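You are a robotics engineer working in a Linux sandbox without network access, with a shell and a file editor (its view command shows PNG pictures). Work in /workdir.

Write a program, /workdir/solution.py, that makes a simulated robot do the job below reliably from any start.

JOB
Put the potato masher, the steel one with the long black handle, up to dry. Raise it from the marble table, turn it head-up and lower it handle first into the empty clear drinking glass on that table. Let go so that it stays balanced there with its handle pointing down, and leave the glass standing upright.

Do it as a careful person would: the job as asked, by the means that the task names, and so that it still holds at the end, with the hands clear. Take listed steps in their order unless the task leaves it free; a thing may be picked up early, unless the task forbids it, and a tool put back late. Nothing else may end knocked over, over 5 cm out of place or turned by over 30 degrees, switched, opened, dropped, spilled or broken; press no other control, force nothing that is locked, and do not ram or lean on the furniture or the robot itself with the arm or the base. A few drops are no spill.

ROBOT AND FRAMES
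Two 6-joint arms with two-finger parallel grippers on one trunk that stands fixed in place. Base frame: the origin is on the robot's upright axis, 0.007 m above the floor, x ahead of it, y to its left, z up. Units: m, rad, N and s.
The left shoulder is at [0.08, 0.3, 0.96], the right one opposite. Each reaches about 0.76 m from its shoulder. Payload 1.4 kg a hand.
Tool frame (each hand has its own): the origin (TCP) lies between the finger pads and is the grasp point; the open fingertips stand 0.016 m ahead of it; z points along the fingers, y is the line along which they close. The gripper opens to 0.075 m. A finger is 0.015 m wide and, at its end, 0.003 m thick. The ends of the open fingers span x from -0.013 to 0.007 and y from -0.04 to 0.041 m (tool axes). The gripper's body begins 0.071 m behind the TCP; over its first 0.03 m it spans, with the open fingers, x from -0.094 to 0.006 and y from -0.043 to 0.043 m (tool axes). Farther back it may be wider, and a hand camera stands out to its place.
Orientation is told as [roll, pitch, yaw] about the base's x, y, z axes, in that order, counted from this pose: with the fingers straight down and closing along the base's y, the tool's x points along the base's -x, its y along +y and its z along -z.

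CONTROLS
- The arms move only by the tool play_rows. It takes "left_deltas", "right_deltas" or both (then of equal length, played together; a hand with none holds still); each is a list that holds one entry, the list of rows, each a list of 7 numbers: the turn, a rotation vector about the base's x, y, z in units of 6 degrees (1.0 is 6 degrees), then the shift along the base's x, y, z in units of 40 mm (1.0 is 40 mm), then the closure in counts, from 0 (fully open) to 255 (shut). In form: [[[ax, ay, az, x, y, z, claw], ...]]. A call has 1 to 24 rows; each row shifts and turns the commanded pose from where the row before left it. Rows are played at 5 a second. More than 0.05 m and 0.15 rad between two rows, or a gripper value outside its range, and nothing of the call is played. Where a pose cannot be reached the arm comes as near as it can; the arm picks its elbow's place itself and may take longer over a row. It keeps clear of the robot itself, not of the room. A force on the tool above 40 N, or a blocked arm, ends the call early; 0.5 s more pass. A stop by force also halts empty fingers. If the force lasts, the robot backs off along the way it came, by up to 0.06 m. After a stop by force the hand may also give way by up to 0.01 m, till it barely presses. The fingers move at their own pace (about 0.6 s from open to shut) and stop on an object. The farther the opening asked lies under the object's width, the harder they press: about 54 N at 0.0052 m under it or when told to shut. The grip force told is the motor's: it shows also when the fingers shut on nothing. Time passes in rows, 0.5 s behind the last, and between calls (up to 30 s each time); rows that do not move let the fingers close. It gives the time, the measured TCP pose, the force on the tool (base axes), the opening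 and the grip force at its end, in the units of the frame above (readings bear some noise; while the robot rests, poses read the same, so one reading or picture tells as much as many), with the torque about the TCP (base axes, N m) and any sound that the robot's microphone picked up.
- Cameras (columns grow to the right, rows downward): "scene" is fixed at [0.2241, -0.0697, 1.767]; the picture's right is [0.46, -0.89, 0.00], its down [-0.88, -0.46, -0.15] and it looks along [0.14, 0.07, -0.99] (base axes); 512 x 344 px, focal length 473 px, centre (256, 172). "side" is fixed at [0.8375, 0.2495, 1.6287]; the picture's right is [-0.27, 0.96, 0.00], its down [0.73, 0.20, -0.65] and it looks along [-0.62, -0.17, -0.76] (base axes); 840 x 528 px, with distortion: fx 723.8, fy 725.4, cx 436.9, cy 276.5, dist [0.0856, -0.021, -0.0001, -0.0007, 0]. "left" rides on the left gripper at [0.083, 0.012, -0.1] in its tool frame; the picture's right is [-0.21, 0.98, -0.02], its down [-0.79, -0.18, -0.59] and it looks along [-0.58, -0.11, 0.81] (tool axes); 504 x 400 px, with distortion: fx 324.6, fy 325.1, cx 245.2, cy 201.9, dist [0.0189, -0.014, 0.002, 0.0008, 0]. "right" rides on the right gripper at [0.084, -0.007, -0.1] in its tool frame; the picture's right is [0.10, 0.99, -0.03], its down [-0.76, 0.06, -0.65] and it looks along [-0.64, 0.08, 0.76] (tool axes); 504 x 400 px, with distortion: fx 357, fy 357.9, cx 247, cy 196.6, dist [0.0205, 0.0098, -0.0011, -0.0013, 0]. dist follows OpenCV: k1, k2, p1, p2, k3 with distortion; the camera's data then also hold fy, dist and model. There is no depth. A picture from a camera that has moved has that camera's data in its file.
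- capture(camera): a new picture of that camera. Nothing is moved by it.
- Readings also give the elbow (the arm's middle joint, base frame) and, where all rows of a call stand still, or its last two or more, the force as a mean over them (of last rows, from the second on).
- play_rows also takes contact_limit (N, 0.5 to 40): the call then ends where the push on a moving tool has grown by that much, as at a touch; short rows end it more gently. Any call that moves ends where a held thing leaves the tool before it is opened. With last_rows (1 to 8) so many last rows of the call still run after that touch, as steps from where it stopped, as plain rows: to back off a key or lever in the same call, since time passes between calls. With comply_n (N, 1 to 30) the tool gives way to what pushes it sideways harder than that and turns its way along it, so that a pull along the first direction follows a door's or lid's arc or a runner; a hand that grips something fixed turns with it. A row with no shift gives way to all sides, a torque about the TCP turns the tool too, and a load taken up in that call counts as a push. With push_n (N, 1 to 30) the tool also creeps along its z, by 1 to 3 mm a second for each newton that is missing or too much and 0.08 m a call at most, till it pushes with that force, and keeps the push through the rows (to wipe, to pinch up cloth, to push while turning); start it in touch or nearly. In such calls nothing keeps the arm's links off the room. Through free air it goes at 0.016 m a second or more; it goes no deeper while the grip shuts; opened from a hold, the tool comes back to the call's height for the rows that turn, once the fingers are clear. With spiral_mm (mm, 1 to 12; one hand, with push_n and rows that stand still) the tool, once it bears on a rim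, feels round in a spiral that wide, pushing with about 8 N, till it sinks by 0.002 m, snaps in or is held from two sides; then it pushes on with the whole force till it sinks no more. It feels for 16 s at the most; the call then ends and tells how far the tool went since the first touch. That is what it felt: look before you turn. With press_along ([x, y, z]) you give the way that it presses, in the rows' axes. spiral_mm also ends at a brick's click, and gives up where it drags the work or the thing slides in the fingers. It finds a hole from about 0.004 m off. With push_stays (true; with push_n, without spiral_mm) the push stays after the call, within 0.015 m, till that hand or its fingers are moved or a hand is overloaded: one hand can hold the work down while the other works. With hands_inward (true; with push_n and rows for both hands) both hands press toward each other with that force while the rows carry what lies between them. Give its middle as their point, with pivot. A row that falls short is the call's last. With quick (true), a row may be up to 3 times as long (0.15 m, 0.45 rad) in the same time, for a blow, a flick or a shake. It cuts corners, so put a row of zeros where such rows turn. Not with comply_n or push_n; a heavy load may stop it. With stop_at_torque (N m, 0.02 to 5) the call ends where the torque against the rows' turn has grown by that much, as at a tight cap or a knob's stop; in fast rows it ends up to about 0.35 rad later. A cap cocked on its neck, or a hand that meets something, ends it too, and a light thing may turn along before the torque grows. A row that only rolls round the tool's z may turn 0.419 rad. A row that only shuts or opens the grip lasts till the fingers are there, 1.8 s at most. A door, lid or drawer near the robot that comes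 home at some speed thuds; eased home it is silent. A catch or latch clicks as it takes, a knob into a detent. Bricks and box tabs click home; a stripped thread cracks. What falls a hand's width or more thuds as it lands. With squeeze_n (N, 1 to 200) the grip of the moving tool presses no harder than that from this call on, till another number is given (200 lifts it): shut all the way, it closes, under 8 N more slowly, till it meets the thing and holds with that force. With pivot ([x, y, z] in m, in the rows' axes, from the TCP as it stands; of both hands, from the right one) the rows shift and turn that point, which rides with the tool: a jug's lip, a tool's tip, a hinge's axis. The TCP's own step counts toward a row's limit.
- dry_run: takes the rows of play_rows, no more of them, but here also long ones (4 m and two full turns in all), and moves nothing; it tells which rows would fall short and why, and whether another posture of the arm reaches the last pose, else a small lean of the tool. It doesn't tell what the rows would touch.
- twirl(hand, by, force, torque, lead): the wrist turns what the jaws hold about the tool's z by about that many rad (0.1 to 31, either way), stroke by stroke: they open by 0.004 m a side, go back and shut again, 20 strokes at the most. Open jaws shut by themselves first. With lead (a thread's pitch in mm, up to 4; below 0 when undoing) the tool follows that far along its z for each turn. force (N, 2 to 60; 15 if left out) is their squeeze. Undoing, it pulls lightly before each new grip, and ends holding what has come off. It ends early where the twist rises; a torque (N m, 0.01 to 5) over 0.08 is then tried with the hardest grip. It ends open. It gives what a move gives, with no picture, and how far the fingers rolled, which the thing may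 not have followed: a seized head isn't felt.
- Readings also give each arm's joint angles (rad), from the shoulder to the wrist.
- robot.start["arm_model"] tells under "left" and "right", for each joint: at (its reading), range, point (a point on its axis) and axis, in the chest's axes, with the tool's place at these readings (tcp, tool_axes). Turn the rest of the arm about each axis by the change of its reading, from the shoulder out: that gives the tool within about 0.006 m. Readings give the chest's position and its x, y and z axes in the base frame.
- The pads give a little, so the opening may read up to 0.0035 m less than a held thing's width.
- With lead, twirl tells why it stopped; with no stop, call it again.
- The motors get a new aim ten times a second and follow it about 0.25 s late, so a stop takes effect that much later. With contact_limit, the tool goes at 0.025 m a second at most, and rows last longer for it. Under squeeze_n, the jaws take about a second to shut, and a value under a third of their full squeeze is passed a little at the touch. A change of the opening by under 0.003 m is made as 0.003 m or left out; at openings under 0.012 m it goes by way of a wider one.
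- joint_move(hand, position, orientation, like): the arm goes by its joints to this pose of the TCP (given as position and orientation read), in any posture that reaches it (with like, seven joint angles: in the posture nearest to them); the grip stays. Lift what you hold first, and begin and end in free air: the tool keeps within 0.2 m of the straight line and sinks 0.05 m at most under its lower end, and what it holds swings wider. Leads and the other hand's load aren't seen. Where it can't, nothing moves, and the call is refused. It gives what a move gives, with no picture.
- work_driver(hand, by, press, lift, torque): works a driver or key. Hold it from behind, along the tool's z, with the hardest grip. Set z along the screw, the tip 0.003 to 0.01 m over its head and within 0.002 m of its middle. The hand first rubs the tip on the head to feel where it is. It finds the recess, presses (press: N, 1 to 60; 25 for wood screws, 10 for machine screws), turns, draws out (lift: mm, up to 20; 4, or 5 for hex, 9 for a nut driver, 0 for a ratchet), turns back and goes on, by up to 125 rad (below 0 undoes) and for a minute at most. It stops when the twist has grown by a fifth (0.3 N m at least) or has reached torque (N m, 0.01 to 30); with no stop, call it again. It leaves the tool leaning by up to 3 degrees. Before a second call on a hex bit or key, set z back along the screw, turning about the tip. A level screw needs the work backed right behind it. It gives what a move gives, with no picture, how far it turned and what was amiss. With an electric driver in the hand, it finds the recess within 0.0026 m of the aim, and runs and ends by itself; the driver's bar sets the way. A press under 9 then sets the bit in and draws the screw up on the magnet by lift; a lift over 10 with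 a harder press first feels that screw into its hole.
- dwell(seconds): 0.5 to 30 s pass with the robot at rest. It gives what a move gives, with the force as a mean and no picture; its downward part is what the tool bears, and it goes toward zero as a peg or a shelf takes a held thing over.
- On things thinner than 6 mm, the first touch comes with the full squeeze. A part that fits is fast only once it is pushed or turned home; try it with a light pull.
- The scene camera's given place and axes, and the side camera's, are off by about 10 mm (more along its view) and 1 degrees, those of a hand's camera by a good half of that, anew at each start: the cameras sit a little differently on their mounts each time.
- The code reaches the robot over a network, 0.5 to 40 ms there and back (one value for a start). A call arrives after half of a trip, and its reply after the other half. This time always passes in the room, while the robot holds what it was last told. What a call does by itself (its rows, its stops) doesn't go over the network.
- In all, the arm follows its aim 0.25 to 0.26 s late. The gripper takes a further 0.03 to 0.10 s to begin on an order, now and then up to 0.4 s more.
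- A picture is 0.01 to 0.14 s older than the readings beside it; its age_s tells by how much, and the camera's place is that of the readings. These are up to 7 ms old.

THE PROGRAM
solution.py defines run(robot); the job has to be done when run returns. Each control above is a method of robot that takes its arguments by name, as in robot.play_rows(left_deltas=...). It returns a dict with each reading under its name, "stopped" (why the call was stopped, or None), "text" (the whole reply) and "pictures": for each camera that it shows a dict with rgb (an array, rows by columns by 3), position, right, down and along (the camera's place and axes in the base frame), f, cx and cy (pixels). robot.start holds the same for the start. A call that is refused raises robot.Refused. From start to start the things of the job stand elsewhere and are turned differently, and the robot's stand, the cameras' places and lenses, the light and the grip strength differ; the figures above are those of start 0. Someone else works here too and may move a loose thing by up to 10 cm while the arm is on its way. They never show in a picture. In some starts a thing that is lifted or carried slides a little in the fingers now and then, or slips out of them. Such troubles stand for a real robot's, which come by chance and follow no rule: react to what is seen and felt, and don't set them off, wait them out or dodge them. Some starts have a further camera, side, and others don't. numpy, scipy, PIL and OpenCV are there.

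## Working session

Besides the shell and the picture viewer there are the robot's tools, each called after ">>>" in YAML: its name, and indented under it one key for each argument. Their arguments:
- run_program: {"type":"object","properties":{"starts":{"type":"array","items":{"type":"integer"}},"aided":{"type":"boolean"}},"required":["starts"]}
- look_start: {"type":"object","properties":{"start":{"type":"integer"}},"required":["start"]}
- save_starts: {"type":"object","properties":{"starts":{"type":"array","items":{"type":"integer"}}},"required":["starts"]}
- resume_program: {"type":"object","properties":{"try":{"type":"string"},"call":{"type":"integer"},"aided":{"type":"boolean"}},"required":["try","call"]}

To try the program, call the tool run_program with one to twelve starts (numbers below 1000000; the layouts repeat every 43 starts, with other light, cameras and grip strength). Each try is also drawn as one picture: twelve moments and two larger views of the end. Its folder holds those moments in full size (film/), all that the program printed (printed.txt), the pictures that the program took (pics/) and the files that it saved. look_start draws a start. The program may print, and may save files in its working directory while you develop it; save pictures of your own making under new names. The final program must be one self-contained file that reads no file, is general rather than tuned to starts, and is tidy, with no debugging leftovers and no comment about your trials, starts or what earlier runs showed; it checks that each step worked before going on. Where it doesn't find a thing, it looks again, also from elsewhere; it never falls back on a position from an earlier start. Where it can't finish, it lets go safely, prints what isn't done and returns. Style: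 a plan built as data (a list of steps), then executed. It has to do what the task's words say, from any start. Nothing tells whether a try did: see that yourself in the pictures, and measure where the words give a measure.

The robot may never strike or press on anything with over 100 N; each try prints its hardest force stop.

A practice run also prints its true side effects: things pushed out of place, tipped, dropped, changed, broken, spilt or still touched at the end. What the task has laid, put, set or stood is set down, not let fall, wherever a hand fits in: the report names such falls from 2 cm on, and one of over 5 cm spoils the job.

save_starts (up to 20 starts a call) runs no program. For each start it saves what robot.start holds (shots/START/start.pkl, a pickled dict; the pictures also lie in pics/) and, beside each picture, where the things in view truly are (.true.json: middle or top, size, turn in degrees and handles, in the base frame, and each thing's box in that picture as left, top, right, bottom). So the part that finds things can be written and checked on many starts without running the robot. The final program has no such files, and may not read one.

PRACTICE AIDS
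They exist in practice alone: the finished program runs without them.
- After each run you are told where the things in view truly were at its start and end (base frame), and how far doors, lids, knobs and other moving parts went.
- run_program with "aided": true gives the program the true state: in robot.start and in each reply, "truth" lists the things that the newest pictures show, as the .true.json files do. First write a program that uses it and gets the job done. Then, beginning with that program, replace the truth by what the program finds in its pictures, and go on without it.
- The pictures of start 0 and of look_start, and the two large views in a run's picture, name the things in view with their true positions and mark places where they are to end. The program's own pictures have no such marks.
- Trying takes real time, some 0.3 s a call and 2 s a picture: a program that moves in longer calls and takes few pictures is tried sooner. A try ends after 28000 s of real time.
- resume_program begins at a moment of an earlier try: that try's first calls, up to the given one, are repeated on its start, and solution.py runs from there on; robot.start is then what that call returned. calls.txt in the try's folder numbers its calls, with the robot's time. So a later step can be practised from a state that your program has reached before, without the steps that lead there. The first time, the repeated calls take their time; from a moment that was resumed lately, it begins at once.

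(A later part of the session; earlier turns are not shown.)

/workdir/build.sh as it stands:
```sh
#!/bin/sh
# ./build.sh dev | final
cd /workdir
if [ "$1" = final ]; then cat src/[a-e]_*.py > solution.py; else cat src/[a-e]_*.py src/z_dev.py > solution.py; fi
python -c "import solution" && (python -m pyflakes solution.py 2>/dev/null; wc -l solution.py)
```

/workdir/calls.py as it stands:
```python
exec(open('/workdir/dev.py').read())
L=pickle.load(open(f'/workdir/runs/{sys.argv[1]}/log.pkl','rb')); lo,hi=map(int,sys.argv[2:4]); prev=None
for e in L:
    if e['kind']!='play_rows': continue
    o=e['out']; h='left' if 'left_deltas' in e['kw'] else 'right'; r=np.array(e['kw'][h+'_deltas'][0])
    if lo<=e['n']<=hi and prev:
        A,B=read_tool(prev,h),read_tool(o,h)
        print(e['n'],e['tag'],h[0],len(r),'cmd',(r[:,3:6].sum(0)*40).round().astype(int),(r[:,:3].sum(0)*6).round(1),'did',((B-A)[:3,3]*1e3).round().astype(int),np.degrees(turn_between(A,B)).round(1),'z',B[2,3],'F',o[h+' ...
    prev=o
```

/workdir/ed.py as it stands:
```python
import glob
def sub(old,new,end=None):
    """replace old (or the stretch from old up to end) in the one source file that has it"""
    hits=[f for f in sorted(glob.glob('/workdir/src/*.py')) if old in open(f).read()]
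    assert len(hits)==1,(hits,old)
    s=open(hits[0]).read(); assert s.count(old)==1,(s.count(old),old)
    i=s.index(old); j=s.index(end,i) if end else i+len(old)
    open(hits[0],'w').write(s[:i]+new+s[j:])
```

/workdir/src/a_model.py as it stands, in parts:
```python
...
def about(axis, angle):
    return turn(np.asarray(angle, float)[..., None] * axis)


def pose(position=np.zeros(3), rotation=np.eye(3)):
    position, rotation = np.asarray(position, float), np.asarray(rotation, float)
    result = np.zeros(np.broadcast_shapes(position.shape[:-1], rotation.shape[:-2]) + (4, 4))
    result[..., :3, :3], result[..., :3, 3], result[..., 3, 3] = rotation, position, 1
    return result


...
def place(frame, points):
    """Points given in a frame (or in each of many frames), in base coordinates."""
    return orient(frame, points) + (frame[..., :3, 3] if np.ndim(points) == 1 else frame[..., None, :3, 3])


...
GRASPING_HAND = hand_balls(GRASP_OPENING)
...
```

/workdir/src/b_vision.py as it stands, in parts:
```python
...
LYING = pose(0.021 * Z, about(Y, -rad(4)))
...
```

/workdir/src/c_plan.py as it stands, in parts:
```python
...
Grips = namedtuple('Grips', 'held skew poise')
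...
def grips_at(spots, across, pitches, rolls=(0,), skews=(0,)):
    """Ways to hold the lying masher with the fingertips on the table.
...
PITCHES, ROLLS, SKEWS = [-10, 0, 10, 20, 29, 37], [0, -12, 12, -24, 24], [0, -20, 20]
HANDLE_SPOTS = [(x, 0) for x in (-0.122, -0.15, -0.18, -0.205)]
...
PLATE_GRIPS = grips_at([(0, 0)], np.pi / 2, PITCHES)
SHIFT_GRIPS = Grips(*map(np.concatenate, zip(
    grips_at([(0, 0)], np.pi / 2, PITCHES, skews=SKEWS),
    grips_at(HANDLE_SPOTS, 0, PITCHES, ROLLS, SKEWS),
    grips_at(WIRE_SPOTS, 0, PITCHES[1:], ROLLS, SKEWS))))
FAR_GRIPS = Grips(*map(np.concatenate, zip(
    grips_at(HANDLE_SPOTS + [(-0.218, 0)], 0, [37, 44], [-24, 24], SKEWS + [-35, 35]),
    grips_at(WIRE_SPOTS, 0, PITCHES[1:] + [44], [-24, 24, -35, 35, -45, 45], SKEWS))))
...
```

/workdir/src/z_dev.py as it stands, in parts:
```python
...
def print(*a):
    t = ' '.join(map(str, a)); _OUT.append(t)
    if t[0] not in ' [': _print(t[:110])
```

View /workdir/runs/030_start26/film.png

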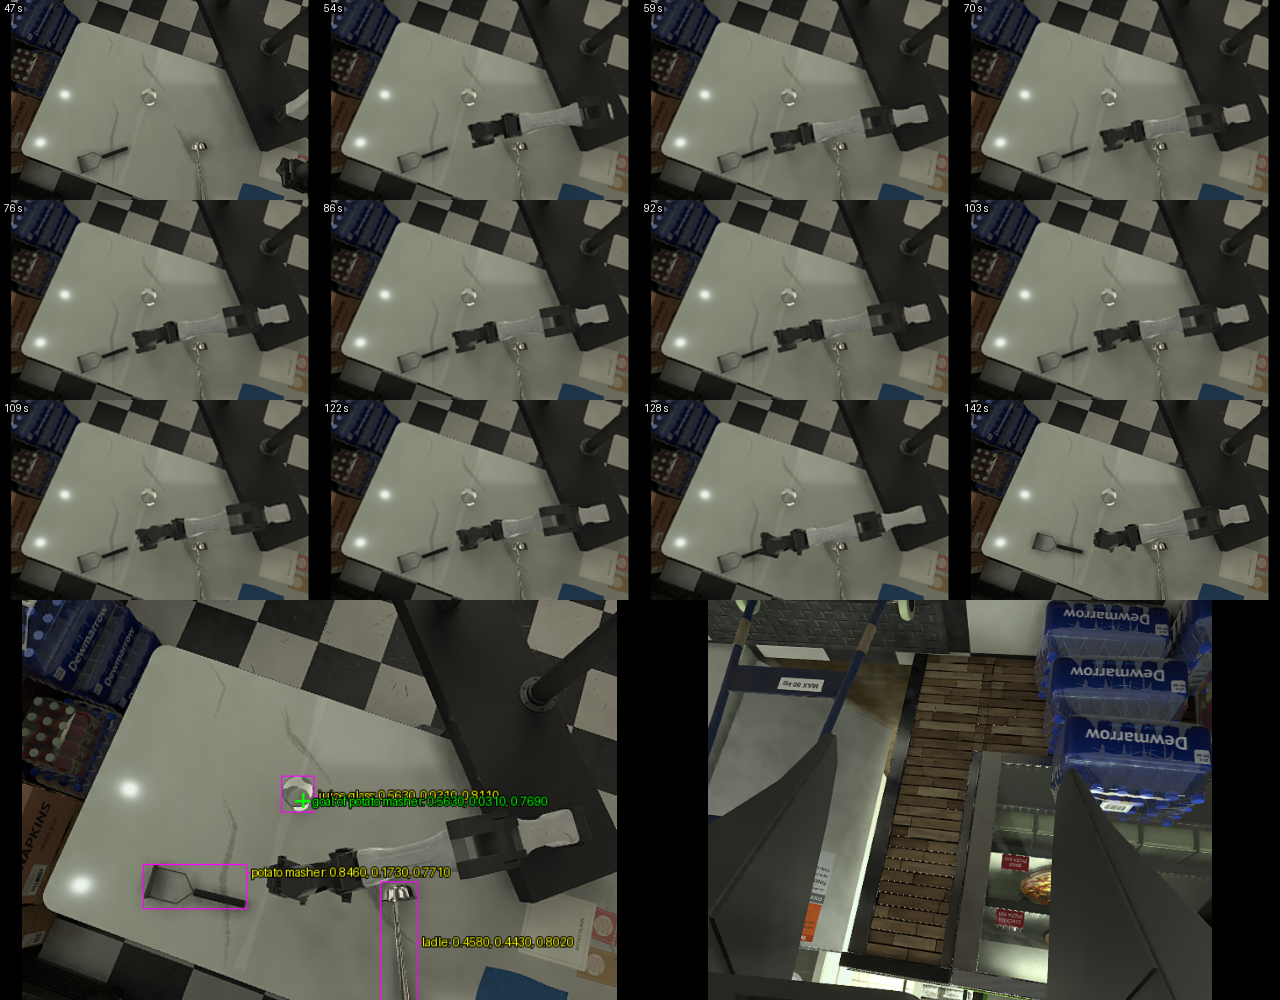

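```bash
cd /workdir && python calls.py 030_start26 84 106
```

```text
84 approach l 1 cmd [-1  0 -5] [-0.  -0.1  0. ] did [0 0 0] [ 0.4 -0.1  0.1] z 0.7769 F [-15.9, 2.3, 22.4] w 0.0398 
85 approach l 1 cmd [ 1  0 19] [0. 0. 0.] did [0 0 2] [-0.   0.  -0.1] z 0.7785 F [-1.5, -0.4, 11.6] w 0.0398 
86 approach l 12 cmd [38  7 24] [ 11.8   4.1 -18.5] did [34  8  7] [ 11.1   3.  -18.1] z 0.785 F [-7.8, 0.7, 1.6] w 0.04 
87 approach l 2 cmd [ 4 -1 18] [ 0.9  1.  -0.3] did [ 2  0 11] [ 0.9  1.7 -0.2] z 0.7964 F [-4.7, 0.2, -0.3] w 0.04 
88 approach l 4 cmd [35 -7  7] [-0.  -0.6 -0.1] did [38 -6 14] [-0.2 -1.5 -0. ] z 0.8104 F [-12.0, 1.8, 1.0] w 0.04 
89 approach l 1 cmd [-3 -1 -7] [ 0.2  0.9 -0.1] did [-2  0 -4] [ 0.2  0.7 -0.1] z 0.8066 F [-14.0, 1.1, 1.8] w 0.04 
90 approach l 1 cmd [ 0  0 -5] [0. 0. 0.] did [-1  0 -6] [0.1 0.4 0.1] z 0.8008 F [-0.8, 0.1, 2.1] w 0.04 
91 approach l 1 cmd [ 0  0 -5] [-0.  -0.2 -0. ] did [-1  0 -9] [ 0.1  0.6 -0.1] z 0.7914 F [-4.5, 1.3, 1.2] w 0.04 
92 approach l 1 cmd [ 1  0 -5] [-0.  -0.4 -0. ] did [ 2  0 -2] [-0.  -0.8  0.1] z 0.7891 F [-8.0, -0.3, 1.4] w 0.04 
93 approach l 1 cmd [ 0  0 -5] [-0.  -0.1 -0. ] did [ 1 -1 -3] [-0.1 -0.4 -0.1] z 0.7857 F [-2.4, 0.3, 2.4] w 0.04 
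94 approach l 1 cmd [ 0  0 -5] [ 0.   0.1 -0. ] did [ 1  0 -1] [-0.  -0.3  0.1] z 0.7843 F [-7.8, 1.6, 4.1] w 0.04 
95 approach l 1 cmd [-1  0 -5] [ 0.   0.2 -0. ] did [2 1 0] [ 0.1 -0.4 -0.2] z 0.7846 F [7.0, 0.5, 2.2] w 0.0398 
96 approach l 1 cmd [-2  0 -5] [-0.   0.4  0.1] did [ 0  0 -1] [-0.1 -0.2  0. ] z 0.7836 F [-11.0, 1.0, 4.6] w 0.0398 
97 approach l 1 cmd [0 0 9] [0. 0. 0.] did [0 0 1] [-0.  -0.1 -0.1] z 0.7848 F [3.2, -0.4, 1.3] w 0.0398 
98 approach l 1 cmd [-1  0 -5] [0.  0.1 0. ] did [ 0  1 -1] [0.1 0.  0.2] z 0.7842 F [-3.9, 0.9, 4.7] w 0.0398 
99 approach l 1 cmd [-1  0 -5] [-0.   0.1 -0. ] did [ 0  0 -1] [0. 0. 0.] z 0.7837 F [-6.3, 0.9, 5.2] w 0.0398 
100 approach l 1 cmd [-1  0 -5] [-0.   0.1 -0. ] did [0 0 0] [-0.   0.  -0.1] z 0.7835 F [-10.5, 0.7, 6.5] w 0.0398 
101 approach l 1 cmd [-1  0 -5] [-0.   0.1  0. ] did [ 1 -1  0] [-0.  -0.3  0.1] z 0.7834 F [-3.0, 0.8, 5.1] w 0.04 
102 approach l 1 cmd [-1  0 -5] [ 0.   0.3 -0. ] did [1 0 0] [-0.1 -0.4 -0.1] z 0.7831 F [-0.8, 0.1, 6.7] w 0.04 
103 approach l 1 cmd [-1  0 -5] [0.  0.4 0. ] did [0 1 0] [-0.1  0.1 -0.1] z 0.7827 F [-7.3, 1.6, 6.9] w 0.0398 
104 approach l 1 cmd [ 2  0 20] [0. 0. 0.] did [0 1 1] [0.  0.  0.1] z 0.7839 F [-8.7, 1.3, 4.2] w 0.0398 
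105 approach l 3 cmd [0 0 0] [0. 0. 0.] did [-3  0  1] [ 0.1  0.7 -0.1] z 0.7845 F [2.0, 0.0, 3.1] w 0.0 
106 approach l 8 cmd [-60   0  50] [0. 0. 0.] did [-71   1  15] [ 0.8  4.3 -0.4] z 0.7995 F [6.9, -0.7, -1.4] w 0.0 
```

```bash
cd /workdir && cat > tmp/e4.py <<'EOF'
import sys; sys.path.insert(0,'/workdir')
from ed import sub
sub('''    return Grips(held, pose(points, about(Z, skew)) @ pose(-points), np.maximum(poise, 0.02))
''','''    grips = held, pose(points, about(Z, skew)) @ pose(-points), np.maximum(poise, 0.02)
    body = GRASPING_HAND[GRASPING_HAND[:, 2] < -0.07]
    lowest = (place(LYING @ held, body[:, :3])[..., 2] - body[:, 3]).min(-1)
    rides_over = overhang * np.abs(roll) > 0.03  # the higher finger would miss the low end of the handle
    return Grips(*(values[(lowest > 0.005) & ~rides_over] for values in grips))
''')
sub('grips_at(HANDLE_SPOTS + [(-0.218, 0)], 0, [37, 44], [-24, 24], SKEWS + [-35, 35]),','grips_at(HANDLE_SPOTS + [(-0.215, 0)], 0, [37, 42], ROLLS, SKEWS + [-35, 35]),')
sub('PITCHES[1:] + [44], [-24','PITCHES[1:] + [42], [-24')
EOF
python tmp/e4.py && ./build.sh dev && python - <<'EOF'
exec(open('/workdir/dev.py').read())
print(len(PLATE_GRIPS.held),len(SHIFT_GRIPS.held),len(FAR_GRIPS.held))
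for h in PLATE_GRIPS.held: 
    body = GRASPING_HAND[GRASPING_HAND[:, 2] < -0.07]; print((place(LYING@h,body[:,:3])[:,2]-body[:,3]).min().round(3),end=' ')
EOF
(python tmp/t7.py 0 10 > tmp/o1.txt &  python tmp/t7.py 1 10 > tmp/o2.txt; wait); cat tmp/o1.txt tmp/o2.txt
```

```text
1478 solution.py
12 912 812
0.052 0.066 0.067 0.066 0.053 0.034 0.052 0.066 0.067 0.066 0.053 0.034 {0: 140, 1: 186, 2: 4}
26.3 h [0.805 0.171] yaw -1 g [0.563 0.031] rad 0.76 clear 0.105 FAIL ease -2.13
{1: 177, 0: 148, 'fail': 1, 2: 4}
```

>>> run_program:
  starts: [1,3,4,5,6,7,8,9,10,11]
  aided: true

```text
start 1: the program ran to its end; ended at 136 s after 105 calls; force stops 0; side effects: none; picture: runs/031_start1/film.png
truly, at the start (base frame, m): potato masher middle [0.435, 0.141, 0.77], turned -125.0 degrees; juice glass middle [0.539, -0.138, 0.81], turned 8.0 degrees; ladle middle [0.475, 0.433, 0.801], turned -141.0 degrees; paper napkin middle [0.148, 0.49, 0.758], its own corners [[0.128, 0.602, 0.759], [0.037, 0.471, 0.758], [0.168, 0.379, 0.758], [0.259, 0.51, 0.758]], 100% lying open; wiping cloth middle [0.306, 0.63, 0.759], its own corners [[0.269, 0.751, 0.761], [0.183, 0.631, 0.759], [0.342, 0.515, 0.759], [0.429, 0.636, 0.759]], 100% lying open
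truly, at the end (base frame, m): potato masher middle [0.515, -0.157, 0.886], turned -144.0 degrees; juice glass middle [0.539, -0.138, 0.81], turned 8.0 degrees; paper napkin middle [0.148, 0.49, 0.758], its own corners [[0.128, 0.602, 0.759], [0.037, 0.471, 0.758], [0.168, 0.379, 0.758], [0.259, 0.51, 0.758]], 100% lying open; wiping cloth middle [0.306, 0.63, 0.759], its own corners [[0.269, 0.751, 0.761], [0.183, 0.631, 0.759], [0.342, 0.515, 0.759], [0.429, 0.636, 0.759]], 100% lying open; banknote middle [0.069, 0.616, 0.758], its own corners [[-0.014, 0.627, 0.758], [0.11, 0.543, 0.758], [0.151, 0.604, 0.758], [0.027, 0.688, 0.759]], 100% lying open; banknote middle [0.013, 0.545, 0.758], its own corners [[-0.069, 0.562, 0.758], [0.049, 0.47, 0.758], [0.095, 0.528, 0.758], [-0.023, 0.62, 0.758]], 100% lying open; ladle middle [0.475, 0.433, 0.801], turned -141.0 degrees; banknote checker lamp switch middle [0.226, 0.817, 0.919], turned to 0.0 degrees (shut 0.0, open 90.0); banknote checker middle [0.153, 0.837, 0.833], turned -38.0 degrees; baklava piece middle [-0.083, 0.71, 0.775], turned -126.0 degrees; baklava piece middle [-0.129, 0.652, 0.775], turned -128.0 degrees
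truly, parts that move: banknote checker lamp switch turns from 0 (shut) to 90 (open) degrees: 0 at the start, 0 to 0 on the way, 0 at the end
Done: the masher stands handle down in the glass.

start 3: the program ran to its end; ended at 197 s after 163 calls; force stops 0; side effects: none; picture: runs/031_start3/film.png
truly, at the start (base frame, m): potato masher middle [0.514, 0.352, 0.763], turned 11.0 degrees; juice glass middle [0.531, 0.11, 0.803], turned 35.0 degrees; paper napkin middle [0.161, 0.53, 0.751], its own corners [[0.158, 0.643, 0.751], [0.048, 0.527, 0.751], [0.165, 0.417, 0.751], [0.274, 0.534, 0.751]], 100% lying open; banknote middle [0.101, 0.666, 0.751], its own corners [[0.02, 0.689, 0.751], [0.131, 0.588, 0.751], [0.181, 0.643, 0.751], [0.07, 0.744, 0.751]], 100% lying open; wiping cloth middle [0.338, 0.646, 0.751], its own corners [[0.319, 0.77, 0.754], [0.216, 0.664, 0.751], [0.357, 0.527, 0.752], [0.46, 0.634, 0.751]], 100% lying open; banknote middle [0.036, 0.604, 0.751], its own corners [[-0.043, 0.632, 0.751], [0.061, 0.524, 0.751], [0.114, 0.575, 0.751], [0.01, 0.683, 0.751]], 100% lying open; ladle middle [0.416, 0.492, 0.794], turned -129.0 degrees; banknote checker middle [0.216, 0.873, 0.825], turned -46.0 degrees; baklava piece middle [-0.02, 0.783, 0.767], turned -147.0 degrees; baklava piece middle [-0.073, 0.72, 0.767], turned -126.0 degrees; baklava piece middle [-0.074, 0.824, 0.767], turned -137.0 degrees; pager base station call key middle [-0.006, 0.915, 0.794], slid to -0.0 (shut 0.0, open 0.003); baklava tray middle [-0.102, 0.798, 0.759], turned -46.0 degrees; pager base station 4 key middle [0.033, 0.953, 0.794], slid to -0.0 (shut 0.0, open 0.003); baklava piece middle [-0.128, 0.773, 0.767], turned -133.0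 degrees; pager base station stop key middle [-0.039, 0.949, 0.794], slid to -0.0 (shut 0.0, open 0.003)
truly, at the end (base frame, m): potato masher middle [0.539, 0.138, 0.879], turned 83.0 degrees; juice glass middle [0.531, 0.11, 0.803], turned 35.0 degrees; paper napkin middle [0.161, 0.53, 0.751], its own corners [[0.158, 0.643, 0.751], [0.048, 0.527, 0.751], [0.165, 0.417, 0.751], [0.274, 0.534, 0.751]], 100% lying open; ladle middle [0.416, 0.492, 0.794], turned -129.0 degrees; banknote middle [0.036, 0.604, 0.751], its own corners [[-0.043, 0.632, 0.751], [0.061, 0.524, 0.751], [0.114, 0.575, 0.751], [0.01, 0.683, 0.751]], 100% lying open; banknote middle [0.101, 0.666, 0.751], its own corners [[0.02, 0.689, 0.751], [0.131, 0.588, 0.751], [0.181, 0.643, 0.751], [0.07, 0.744, 0.751]], 100% lying open; wiping cloth middle [0.338, 0.646, 0.751], its own corners [[0.319, 0.77, 0.754], [0.216, 0.664, 0.751], [0.357, 0.527, 0.752], [0.46, 0.634, 0.751]], 100% lying open; baklava piece middle [-0.073, 0.72, 0.767], turned -126.0 degrees; baklava piece middle [-0.02, 0.783, 0.767], turned -147.0 degrees
truly, parts that move: pager base station call key slides from 0 (shut) to 3 (open) mm: -0 at the start, -0 to -0 on the way, -0 at the end; pager base station 4 key slides from 0 (shut) to 3 (open) mm: -0 at the start, -0 to -0 on the way, -0 at the end; pager base station stop key slides from 0 (shut) to 3 (open) mm: -0 at the start, -0 to -0 on the way, -0 at the end
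Done: the masher stands handle down in the glass.

start 4: the program ran to its end; ended at 152 s after 112 calls; force stops 0; side effects: none; picture: runs/031_start4/film.png
truly, at the start (base frame, m): potato masher middle [0.439, 0.064, 0.767], turned -134.0 degrees; juice glass middle [0.629, -0.173, 0.808], turned 44.0 degrees; ladle middle [0.464, 0.406, 0.799], turned 176.0 degrees
truly, at the end (base frame, m): potato masher middle [0.64, -0.2, 0.883], turned -74.0 degrees; juice glass middle [0.628, -0.172, 0.808], turned 44.0 degrees; ladle middle [0.464, 0.406, 0.799], turned 176.0 degrees; wiping cloth middle [0.217, 0.724, 0.756], its own corners [[0.185, 0.845, 0.758], [0.094, 0.729, 0.756], [0.248, 0.607, 0.756], [0.339, 0.724, 0.756]], 100% lying open
Could not bring a hand over the masher: the masher is not where it was.
Done: the masher stands handle down in the glass.

start 5: the program ran to its end; ended at 144 s after 111 calls; force stops 0; side effects: none; picture: runs/031_start5/film.png
truly, at the start (base frame, m): potato masher middle [0.468, -0.026, 0.762], turned -107.0 degrees; juice glass middle [0.582, -0.201, 0.803], turned 80.0 degrees; ladle middle [0.556, 0.302, 0.794], turned -159.0 degrees; paper napkin middle [0.177, 0.532, 0.75], its own corners [[0.174, 0.645, 0.751], [0.064, 0.529, 0.75], [0.181, 0.419, 0.75], [0.29, 0.536, 0.75]], 100% lying open; wiping cloth middle [0.354, 0.648, 0.751], its own corners [[0.335, 0.772, 0.753], [0.232, 0.666, 0.751], [0.373, 0.529, 0.751], [0.476, 0.636, 0.751]], 100% lying open
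truly, at the end (base frame, m): potato masher middle [0.59, -0.231, 0.878], turned -82.0 degrees; juice glass middle [0.582, -0.201, 0.803], turned 80.0 degrees; paper napkin middle [0.177, 0.532, 0.75], its own corners [[0.174, 0.645, 0.751], [0.064, 0.529, 0.75], [0.181, 0.419, 0.75], [0.29, 0.536, 0.75]], 100% lying open; wiping cloth middle [0.354, 0.648, 0.751], its own corners [[0.335, 0.772, 0.753], [0.232, 0.666, 0.751], [0.373, 0.529, 0.751], [0.476, 0.636, 0.751]], 100% lying open; ladle middle [0.556, 0.302, 0.794], turned -159.0 degrees
Could not bring a hand over the masher: the masher is not where it was.
Done: the masher stands handle down in the glass.

start 6: the program ran to its end; ended at 195 s after 158 calls; force stops 0; side effects: none; picture: runs/031_start6/film.png
truly, at the start (base frame, m): potato masher middle [0.595, 0.07, 0.778], turned -81.0 degrees; juice glass middle [0.476, -0.173, 0.819], turned -17.0 degrees; ladle middle [0.524, 0.351, 0.81], turned -122.0 degrees; paper napkin middle [0.186, 0.52, 0.766], its own corners [[0.176, 0.632, 0.767], [0.073, 0.509, 0.766], [0.196, 0.407, 0.766], [0.299, 0.53, 0.766]], 100% lying open
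truly, at the end (base frame, m): potato masher middle [0.495, -0.149, 0.894], turned 55.0 degrees; juice glass middle [0.475, -0.173, 0.819], turned -17.0 degrees; paper napkin middle [0.186, 0.52, 0.766], its own corners [[0.176, 0.632, 0.767], [0.073, 0.509, 0.766], [0.196, 0.407, 0.766], [0.299, 0.53, 0.766]], 100% lying open; ladle middle [0.524, 0.351, 0.81], turned -122.0 degrees
Could not bring a hand over the masher: the masher is not where it was.
Done: the masher stands handle down in the glass.

start 7: the program ran to its end; ended at 123 s after 95 calls; force stops 0; side effects: none; picture: runs/031_start7/film.png
truly, at the start (base frame, m): potato masher middle [0.333, 0.179, 0.766], turned -100.0 degrees; juice glass middle [0.571, -0.057, 0.807], turned 23.0 degrees; ladle middle [0.457, 0.518, 0.798], turned -116.0 degrees; paper napkin middle [0.15, 0.61, 0.755], its own corners [[0.132, 0.721, 0.755], [0.038, 0.592, 0.755], [0.168, 0.498, 0.755], [0.262, 0.628, 0.755]], 100% lying open
truly, at the end (base frame, m): potato masher middle [0.567, -0.076, 0.882], turned -110.0 degrees; juice glass middle [0.576, -0.047, 0.807], turned 30.0 degrees; paper napkin middle [0.15, 0.61, 0.755], its own corners [[0.132, 0.721, 0.755], [0.038, 0.592, 0.755], [0.168, 0.498, 0.755], [0.262, 0.628, 0.755]], 100% lying open; ladle middle [0.457, 0.518, 0.798], turned -116.0 degrees; banknote middle [0.016, 0.666, 0.755], its own corners [[-0.066, 0.685, 0.755], [0.051, 0.591, 0.755], [0.097, 0.648, 0.755], [-0.019, 0.742, 0.755]], 100% lying open; wiping cloth middle [0.31, 0.748, 0.755], its own corners [[0.275, 0.868, 0.758], [0.187, 0.75, 0.755], [0.345, 0.632, 0.756], [0.433, 0.751, 0.755]], 100% lying open; banknote middle [0.072, 0.736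, 0.755], its own corners [[-0.01, 0.749, 0.755], [0.113, 0.663, 0.755], [0.155, 0.724, 0.755], [0.032, 0.81, 0.755]], 100% lying open
Done: the masher stands handle down in the glass.

start 8: the program ran to its end; ended at 189 s after 142 calls; force stops 0; side effects: none; picture: runs/031_start8/film.png
truly, at the start (base frame, m): potato masher middle [0.427, 0.152, 0.769], turned -176.0 degrees; juice glass middle [0.507, -0.146, 0.809], turned -63.0 degrees; ladle middle [0.829, 0.28, 0.8], turned -160.0 degrees; paper napkin middle [0.612, 0.669, 0.757], its own corners [[0.684, 0.755, 0.758], [0.525, 0.741, 0.757], [0.539, 0.582, 0.757], [0.699, 0.596, 0.757]], 100% lying open
truly, at the end (base frame, m): potato masher middle [0.488, -0.165, 0.884], turned -142.0 degrees; juice glass middle [0.51, -0.144, 0.809], turned -66.0 degrees
Could not bring a hand over the masher: the masher is not where it was.
Done: the masher stands handle down in the glass.

start 9: the program ran to its end; ended at 212 s after 167 calls; force stops 0; side effects: none; picture: runs/031_start9/film.png
truly, at the start (base frame, m): potato masher middle [0.357, 0.111, 0.777], turned 179.0 degrees; juice glass middle [0.635, -0.103, 0.818], turned -84.0 degrees; ladle middle [0.692, 0.341, 0.809], turned -112.0 degrees; paper napkin middle [0.276, 0.543, 0.765], its own corners [[0.283, 0.656, 0.766], [0.163, 0.55, 0.766], [0.268, 0.43, 0.765], [0.389, 0.535, 0.765]], 100% lying open; wiping cloth middle [0.463, 0.641, 0.766], its own corners [[0.456, 0.767, 0.768], [0.343, 0.671, 0.766], [0.471, 0.521, 0.766], [0.583, 0.617, 0.766]], 100% lying open; banknote middle [0.158, 0.628, 0.765], its own corners [[0.082, 0.664, 0.765], [0.175, 0.546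, 0.765], [0.233, 0.592, 0.765], [0.141, 0.71, 0.765]], 100% lying open; banknote middle [0.229, 0.684, 0.766], its own corners [[0.151, 0.714, 0.765], [0.251, 0.603, 0.765], [0.306, 0.653, 0.765], [0.206, 0.764, 0.766]], 100% lying open
truly, at the end (base frame, m): potato masher middle [0.624, -0.075, 0.893], turned 120.0 degrees; juice glass middle [0.635, -0.103, 0.818], turned -84.0 degrees; paper napkin middle [0.276, 0.543, 0.765], its own corners [[0.283, 0.656, 0.766], [0.163, 0.55, 0.766], [0.268, 0.43, 0.765], [0.389, 0.535, 0.765]], 100% lying open; banknote middle [0.158, 0.628, 0.765], its own corners [[0.082, 0.664, 0.765], [0.175, 0.546, 0.765], [0.233, 0.592, 0.765], [0.141, 0.71, 0.765]], 100% lying open; banknote middle [0.229, 0.684, 0.766], its own corners [[0.151, 0.714, 0.765], [0.251, 0.603, 0.765], [0.306, 0.653, 0.765], [0.206, 0.764, 0.766]], 100% lying open; wiping cloth middle [0.463, 0.641, 0.766], its own corners [[0.456, 0.767, 0.768], [0.343, 0.671, 0.766], [0.471, 0.521, 0.766], [0.583, 0.617, 0.766]], 100% lying open
Done: the masher stands handle down in the glass.

start 10: the program ran to its end; ended at 123 s after 97 calls; force stops 0; side effects: none; picture: runs/031_start10/film.png
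truly, at the start (base frame, m): potato masher middle [0.453, 0.088, 0.766], turned -101.0 degrees; juice glass middle [0.6, -0.05, 0.807], turned -27.0 degrees; ladle middle [0.507, 0.391, 0.798], turned -143.0 degrees; paper napkin middle [0.081, 0.554, 0.755], its own corners [[0.069, 0.667, 0.755], [-0.031, 0.542, 0.755], [0.093, 0.442, 0.754], [0.194, 0.566, 0.754]], 100% lying open; wiping cloth middle [0.249, 0.684, 0.755], its own corners [[0.22, 0.806, 0.757], [0.126, 0.692, 0.755], [0.277, 0.566, 0.755], [0.371, 0.681, 0.755]], 100% lying open
truly, at the end (base frame, m): potato masher middle [0.579, -0.072, 0.882], turned -136.0 degrees; juice glass middle [0.6, -0.05, 0.807], turned -27.0 degrees; paper napkin middle [0.081, 0.554, 0.755], its own corners [[0.069, 0.667, 0.755], [-0.031, 0.542, 0.755], [0.093, 0.442, 0.754], [0.194, 0.566, 0.754]], 100% lying open; wiping cloth middle [0.249, 0.684, 0.755], its own corners [[0.22, 0.806, 0.757], [0.126, 0.692, 0.755], [0.277, 0.566, 0.755], [0.371, 0.681, 0.755]], 100% lying open; ladle middle [0.507, 0.391, 0.798], turned -143.0 degrees; banknote middle [-0.05, 0.618, 0.755], its own corners [[-0.13, 0.64, 0.754], [-0.019, 0.54, 0.754], [0.031, 0.595, 0.755], [-0.081, 0.695, 0.754]], 100% lying open; banknote checker lamp switch middle [0.181, 0.875, 0.915], turned to 0.0 degrees (shut 0.0, open 90.0)
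truly, parts that move: banknote checker lamp switch turns from 0 (shut) to 90 (open) degrees: 0 at the start, 0 to 0 on the way, 0 at the end
Done: the masher stands handle down in the glass.

start 11: the program ran to its end; ended at 323 s after 229 calls; force stops 0; side effects: none; picture: runs/031_start11/film.png
truly, at the start (base frame, m): potato masher middle [0.614, -0.035, 0.776], turned -24.0 degrees; juice glass middle [0.499, -0.238, 0.816], turned -63.0 degrees; ladle middle [0.516, 0.27, 0.807], turned -122.0 degrees; paper napkin middle [0.213, 0.55, 0.764], its own corners [[0.221, 0.663, 0.765], [0.1, 0.558, 0.764], [0.206, 0.437, 0.764], [0.326, 0.543, 0.764]], 100% lying open
truly, at the end (base frame, m): potato masher middle [0.429, 0.031, 0.776], turned -47.0 degrees; juice glass middle [0.499, -0.238, 0.816], turned -63.0 degrees; paper napkin middle [0.213, 0.55, 0.764], its own corners [[0.221, 0.663, 0.765], [0.1, 0.558, 0.764], [0.206, 0.437, 0.764], [0.326, 0.543, 0.764]], 100% lying open; banknote middle [0.095, 0.636, 0.764], its own corners [[0.02, 0.672, 0.764], [0.112, 0.554, 0.764], [0.171, 0.6, 0.764], [0.078, 0.718, 0.764]], 100% lying open; banknote middle [0.166, 0.691, 0.764], its own corners [[0.088, 0.722, 0.764], [0.189, 0.611, 0.764], [0.244, 0.661, 0.764], [0.143, 0.772, 0.764]], 100% lying open; wiping cloth middle [0.4, 0.649, 0.765], its own corners [[0.393, 0.774, 0.767], [0.281, 0.678, 0.765], [0.408, 0.528, 0.765], [0.52, 0.624, 0.765]], 100% lying open; ladle middle [0.516, 0.27, 0.807], turned -122.0 degrees
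Could not bring a hand over the masher: the masher is not where it was.
Could not lay it within easy reach: the masher slipped from the fingers.
Could not centre its handle over the glass: the handle and the glass are not to be seen together.
Could not centre its handle over the glass: the handle and the glass are not to be seen together.
Not done: centre its handle over the glass; lower the handle into the glass; set it on the floor of the glass;
```

```bash
cd /workdir && cat runs/031_start11/trace.txt | head -80; wc -l src/*.py
```

```text
[0 t=0] free_hands
[0 t=0] clear_view
[2 t=5] survey
   lying 0.73
   glass [([496, -239, 771], 0.83), ([468, -247, 760], 0.41)]
   glass [([488, -234, 763], 0.86), ([488, -233, 762], 0.84)]
[6 t=12] approach
   masher [726 -87 781] yaw -24 left at [-180    0] tilt 29 roll 0 skew 0 ease 0.96 ('to', array([582, 177, 781]), 45)
   fit 0.81 [0.88 0.75] moved [ 2 -4 13]
   head 0.75
   fit 0.15 [0.08 0.3 ] moved [ 4 13  2]
   head 0.36
Could not bring a hand over the masher: the masher is not where it was.
[14 t=27] free_hands
[14 t=27] clear_view
[17 t=34] survey
   lying 0.75
   glass [([498, -243, 784], 0.82), ([471, -250, 773], 0.44)]
[18 t=34] approach
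   masher [735 -35 794] yaw -26 left at [-150    0] tilt 37 roll 0 skew 0 ease 0.93 ('to', array([598, 121, 794]), 30)
   fit 0.76 [0.74 0.8 ] moved [ 9 -3  1]
   head 0.80
   fit 0.73 [0.67 0.81] moved [-3  4 -3]
   head 0.81
[25 t=46] take
   touch -3
   touch -4
   width 0.0174 50.6
[49 t=67] shift
   ! 50 stopped in row 10 (left hand): the held thing left the tool; the commanded pose is now the measured one
Could not lay it within easy reach: the masher slipped from the fingers.
[50 t=70] free_hands
[50 t=70] clear_view
[54 t=78] survey
   lying 0.78
   glass [([504, -242, 782], 0.82), ([472, -251, 766], 0.43)]
[55 t=78] approach
   masher [729   1 789] yaw -15 left at [-122    0] tilt 37 roll 0 skew 0 ease 1.00 ('to', array([547, -72, 789]), -45)
   fit 0.74 [0.62 0.86] moved [-3 -3  5]
   head 0.86
   fit 0.74 [0.66 0.82] moved [ 0  0 -1]
   head 0.82
[62 t=91] take
   touch -3
   touch -4
   width 0.0174 51.3
[86 t=112] shift
   touch 13
[102 t=128] free_hands
[102 t=128] clear_view
[104 t=134] survey
   lying 0.84
   glass [([501, -245, 781], 0.82), ([483, -256, 774], 0.43)]
[105 t=134] approach
   masher [553 -69 789] yaw -43 right at [0 0] tilt 20 roll 0 skew 0 ease 0.71 direct
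   fit 0.65 [0.44 0.87] moved [-9  8 -4]
   head 0.89
   fit 0.57 [0.36 0.79] moved [-1 -1  2]
   head 0.84
[112 t=146] take
   touch 2
   width 0.0025 50.8
[125 t=158] check_hold
   fit 0.59 [0.2  0.61] moved [-7  0 -9]
   head 0.98
[127 t=160] upend
[129 t=168] centre
   glass [([509, -252, 765], 0.7), ([449, -310, 791], 0.46)]
   fit 0.76 [0.86 0.71] moved [ 9 -2  7]
   fit 0.85 [0.88 0.71] moved [0 2 0]
   fit 0.74 [0.84 0.45] moved [ 0 -3 -3]
   glass [([511, -247, 770], 0.71), ([511, -248, 770], 0.69)]
   fit 0.71 [0.83 0.36] moved [  1  14 -21]
   fit 0.74 [0.84 0.36] moved [-1  2  0]
   fit 0.67 [0.77 0.27] moved [-1  2  0]
   agree [ 0 -6  4] discord 0.9 parallax 20
Could not centre its handle over the glass: the handle and the glass are not to be seen together.
[147 t=196] free_hands
   touch 18
[162 t=220] clear_view
  167 src/a_model.py
  366 src/b_vision.py
  280 src/c_plan.py
  527 src/d_job.py
   58 src/e_run.py
   80 src/z_dev.py
 1478 total
```

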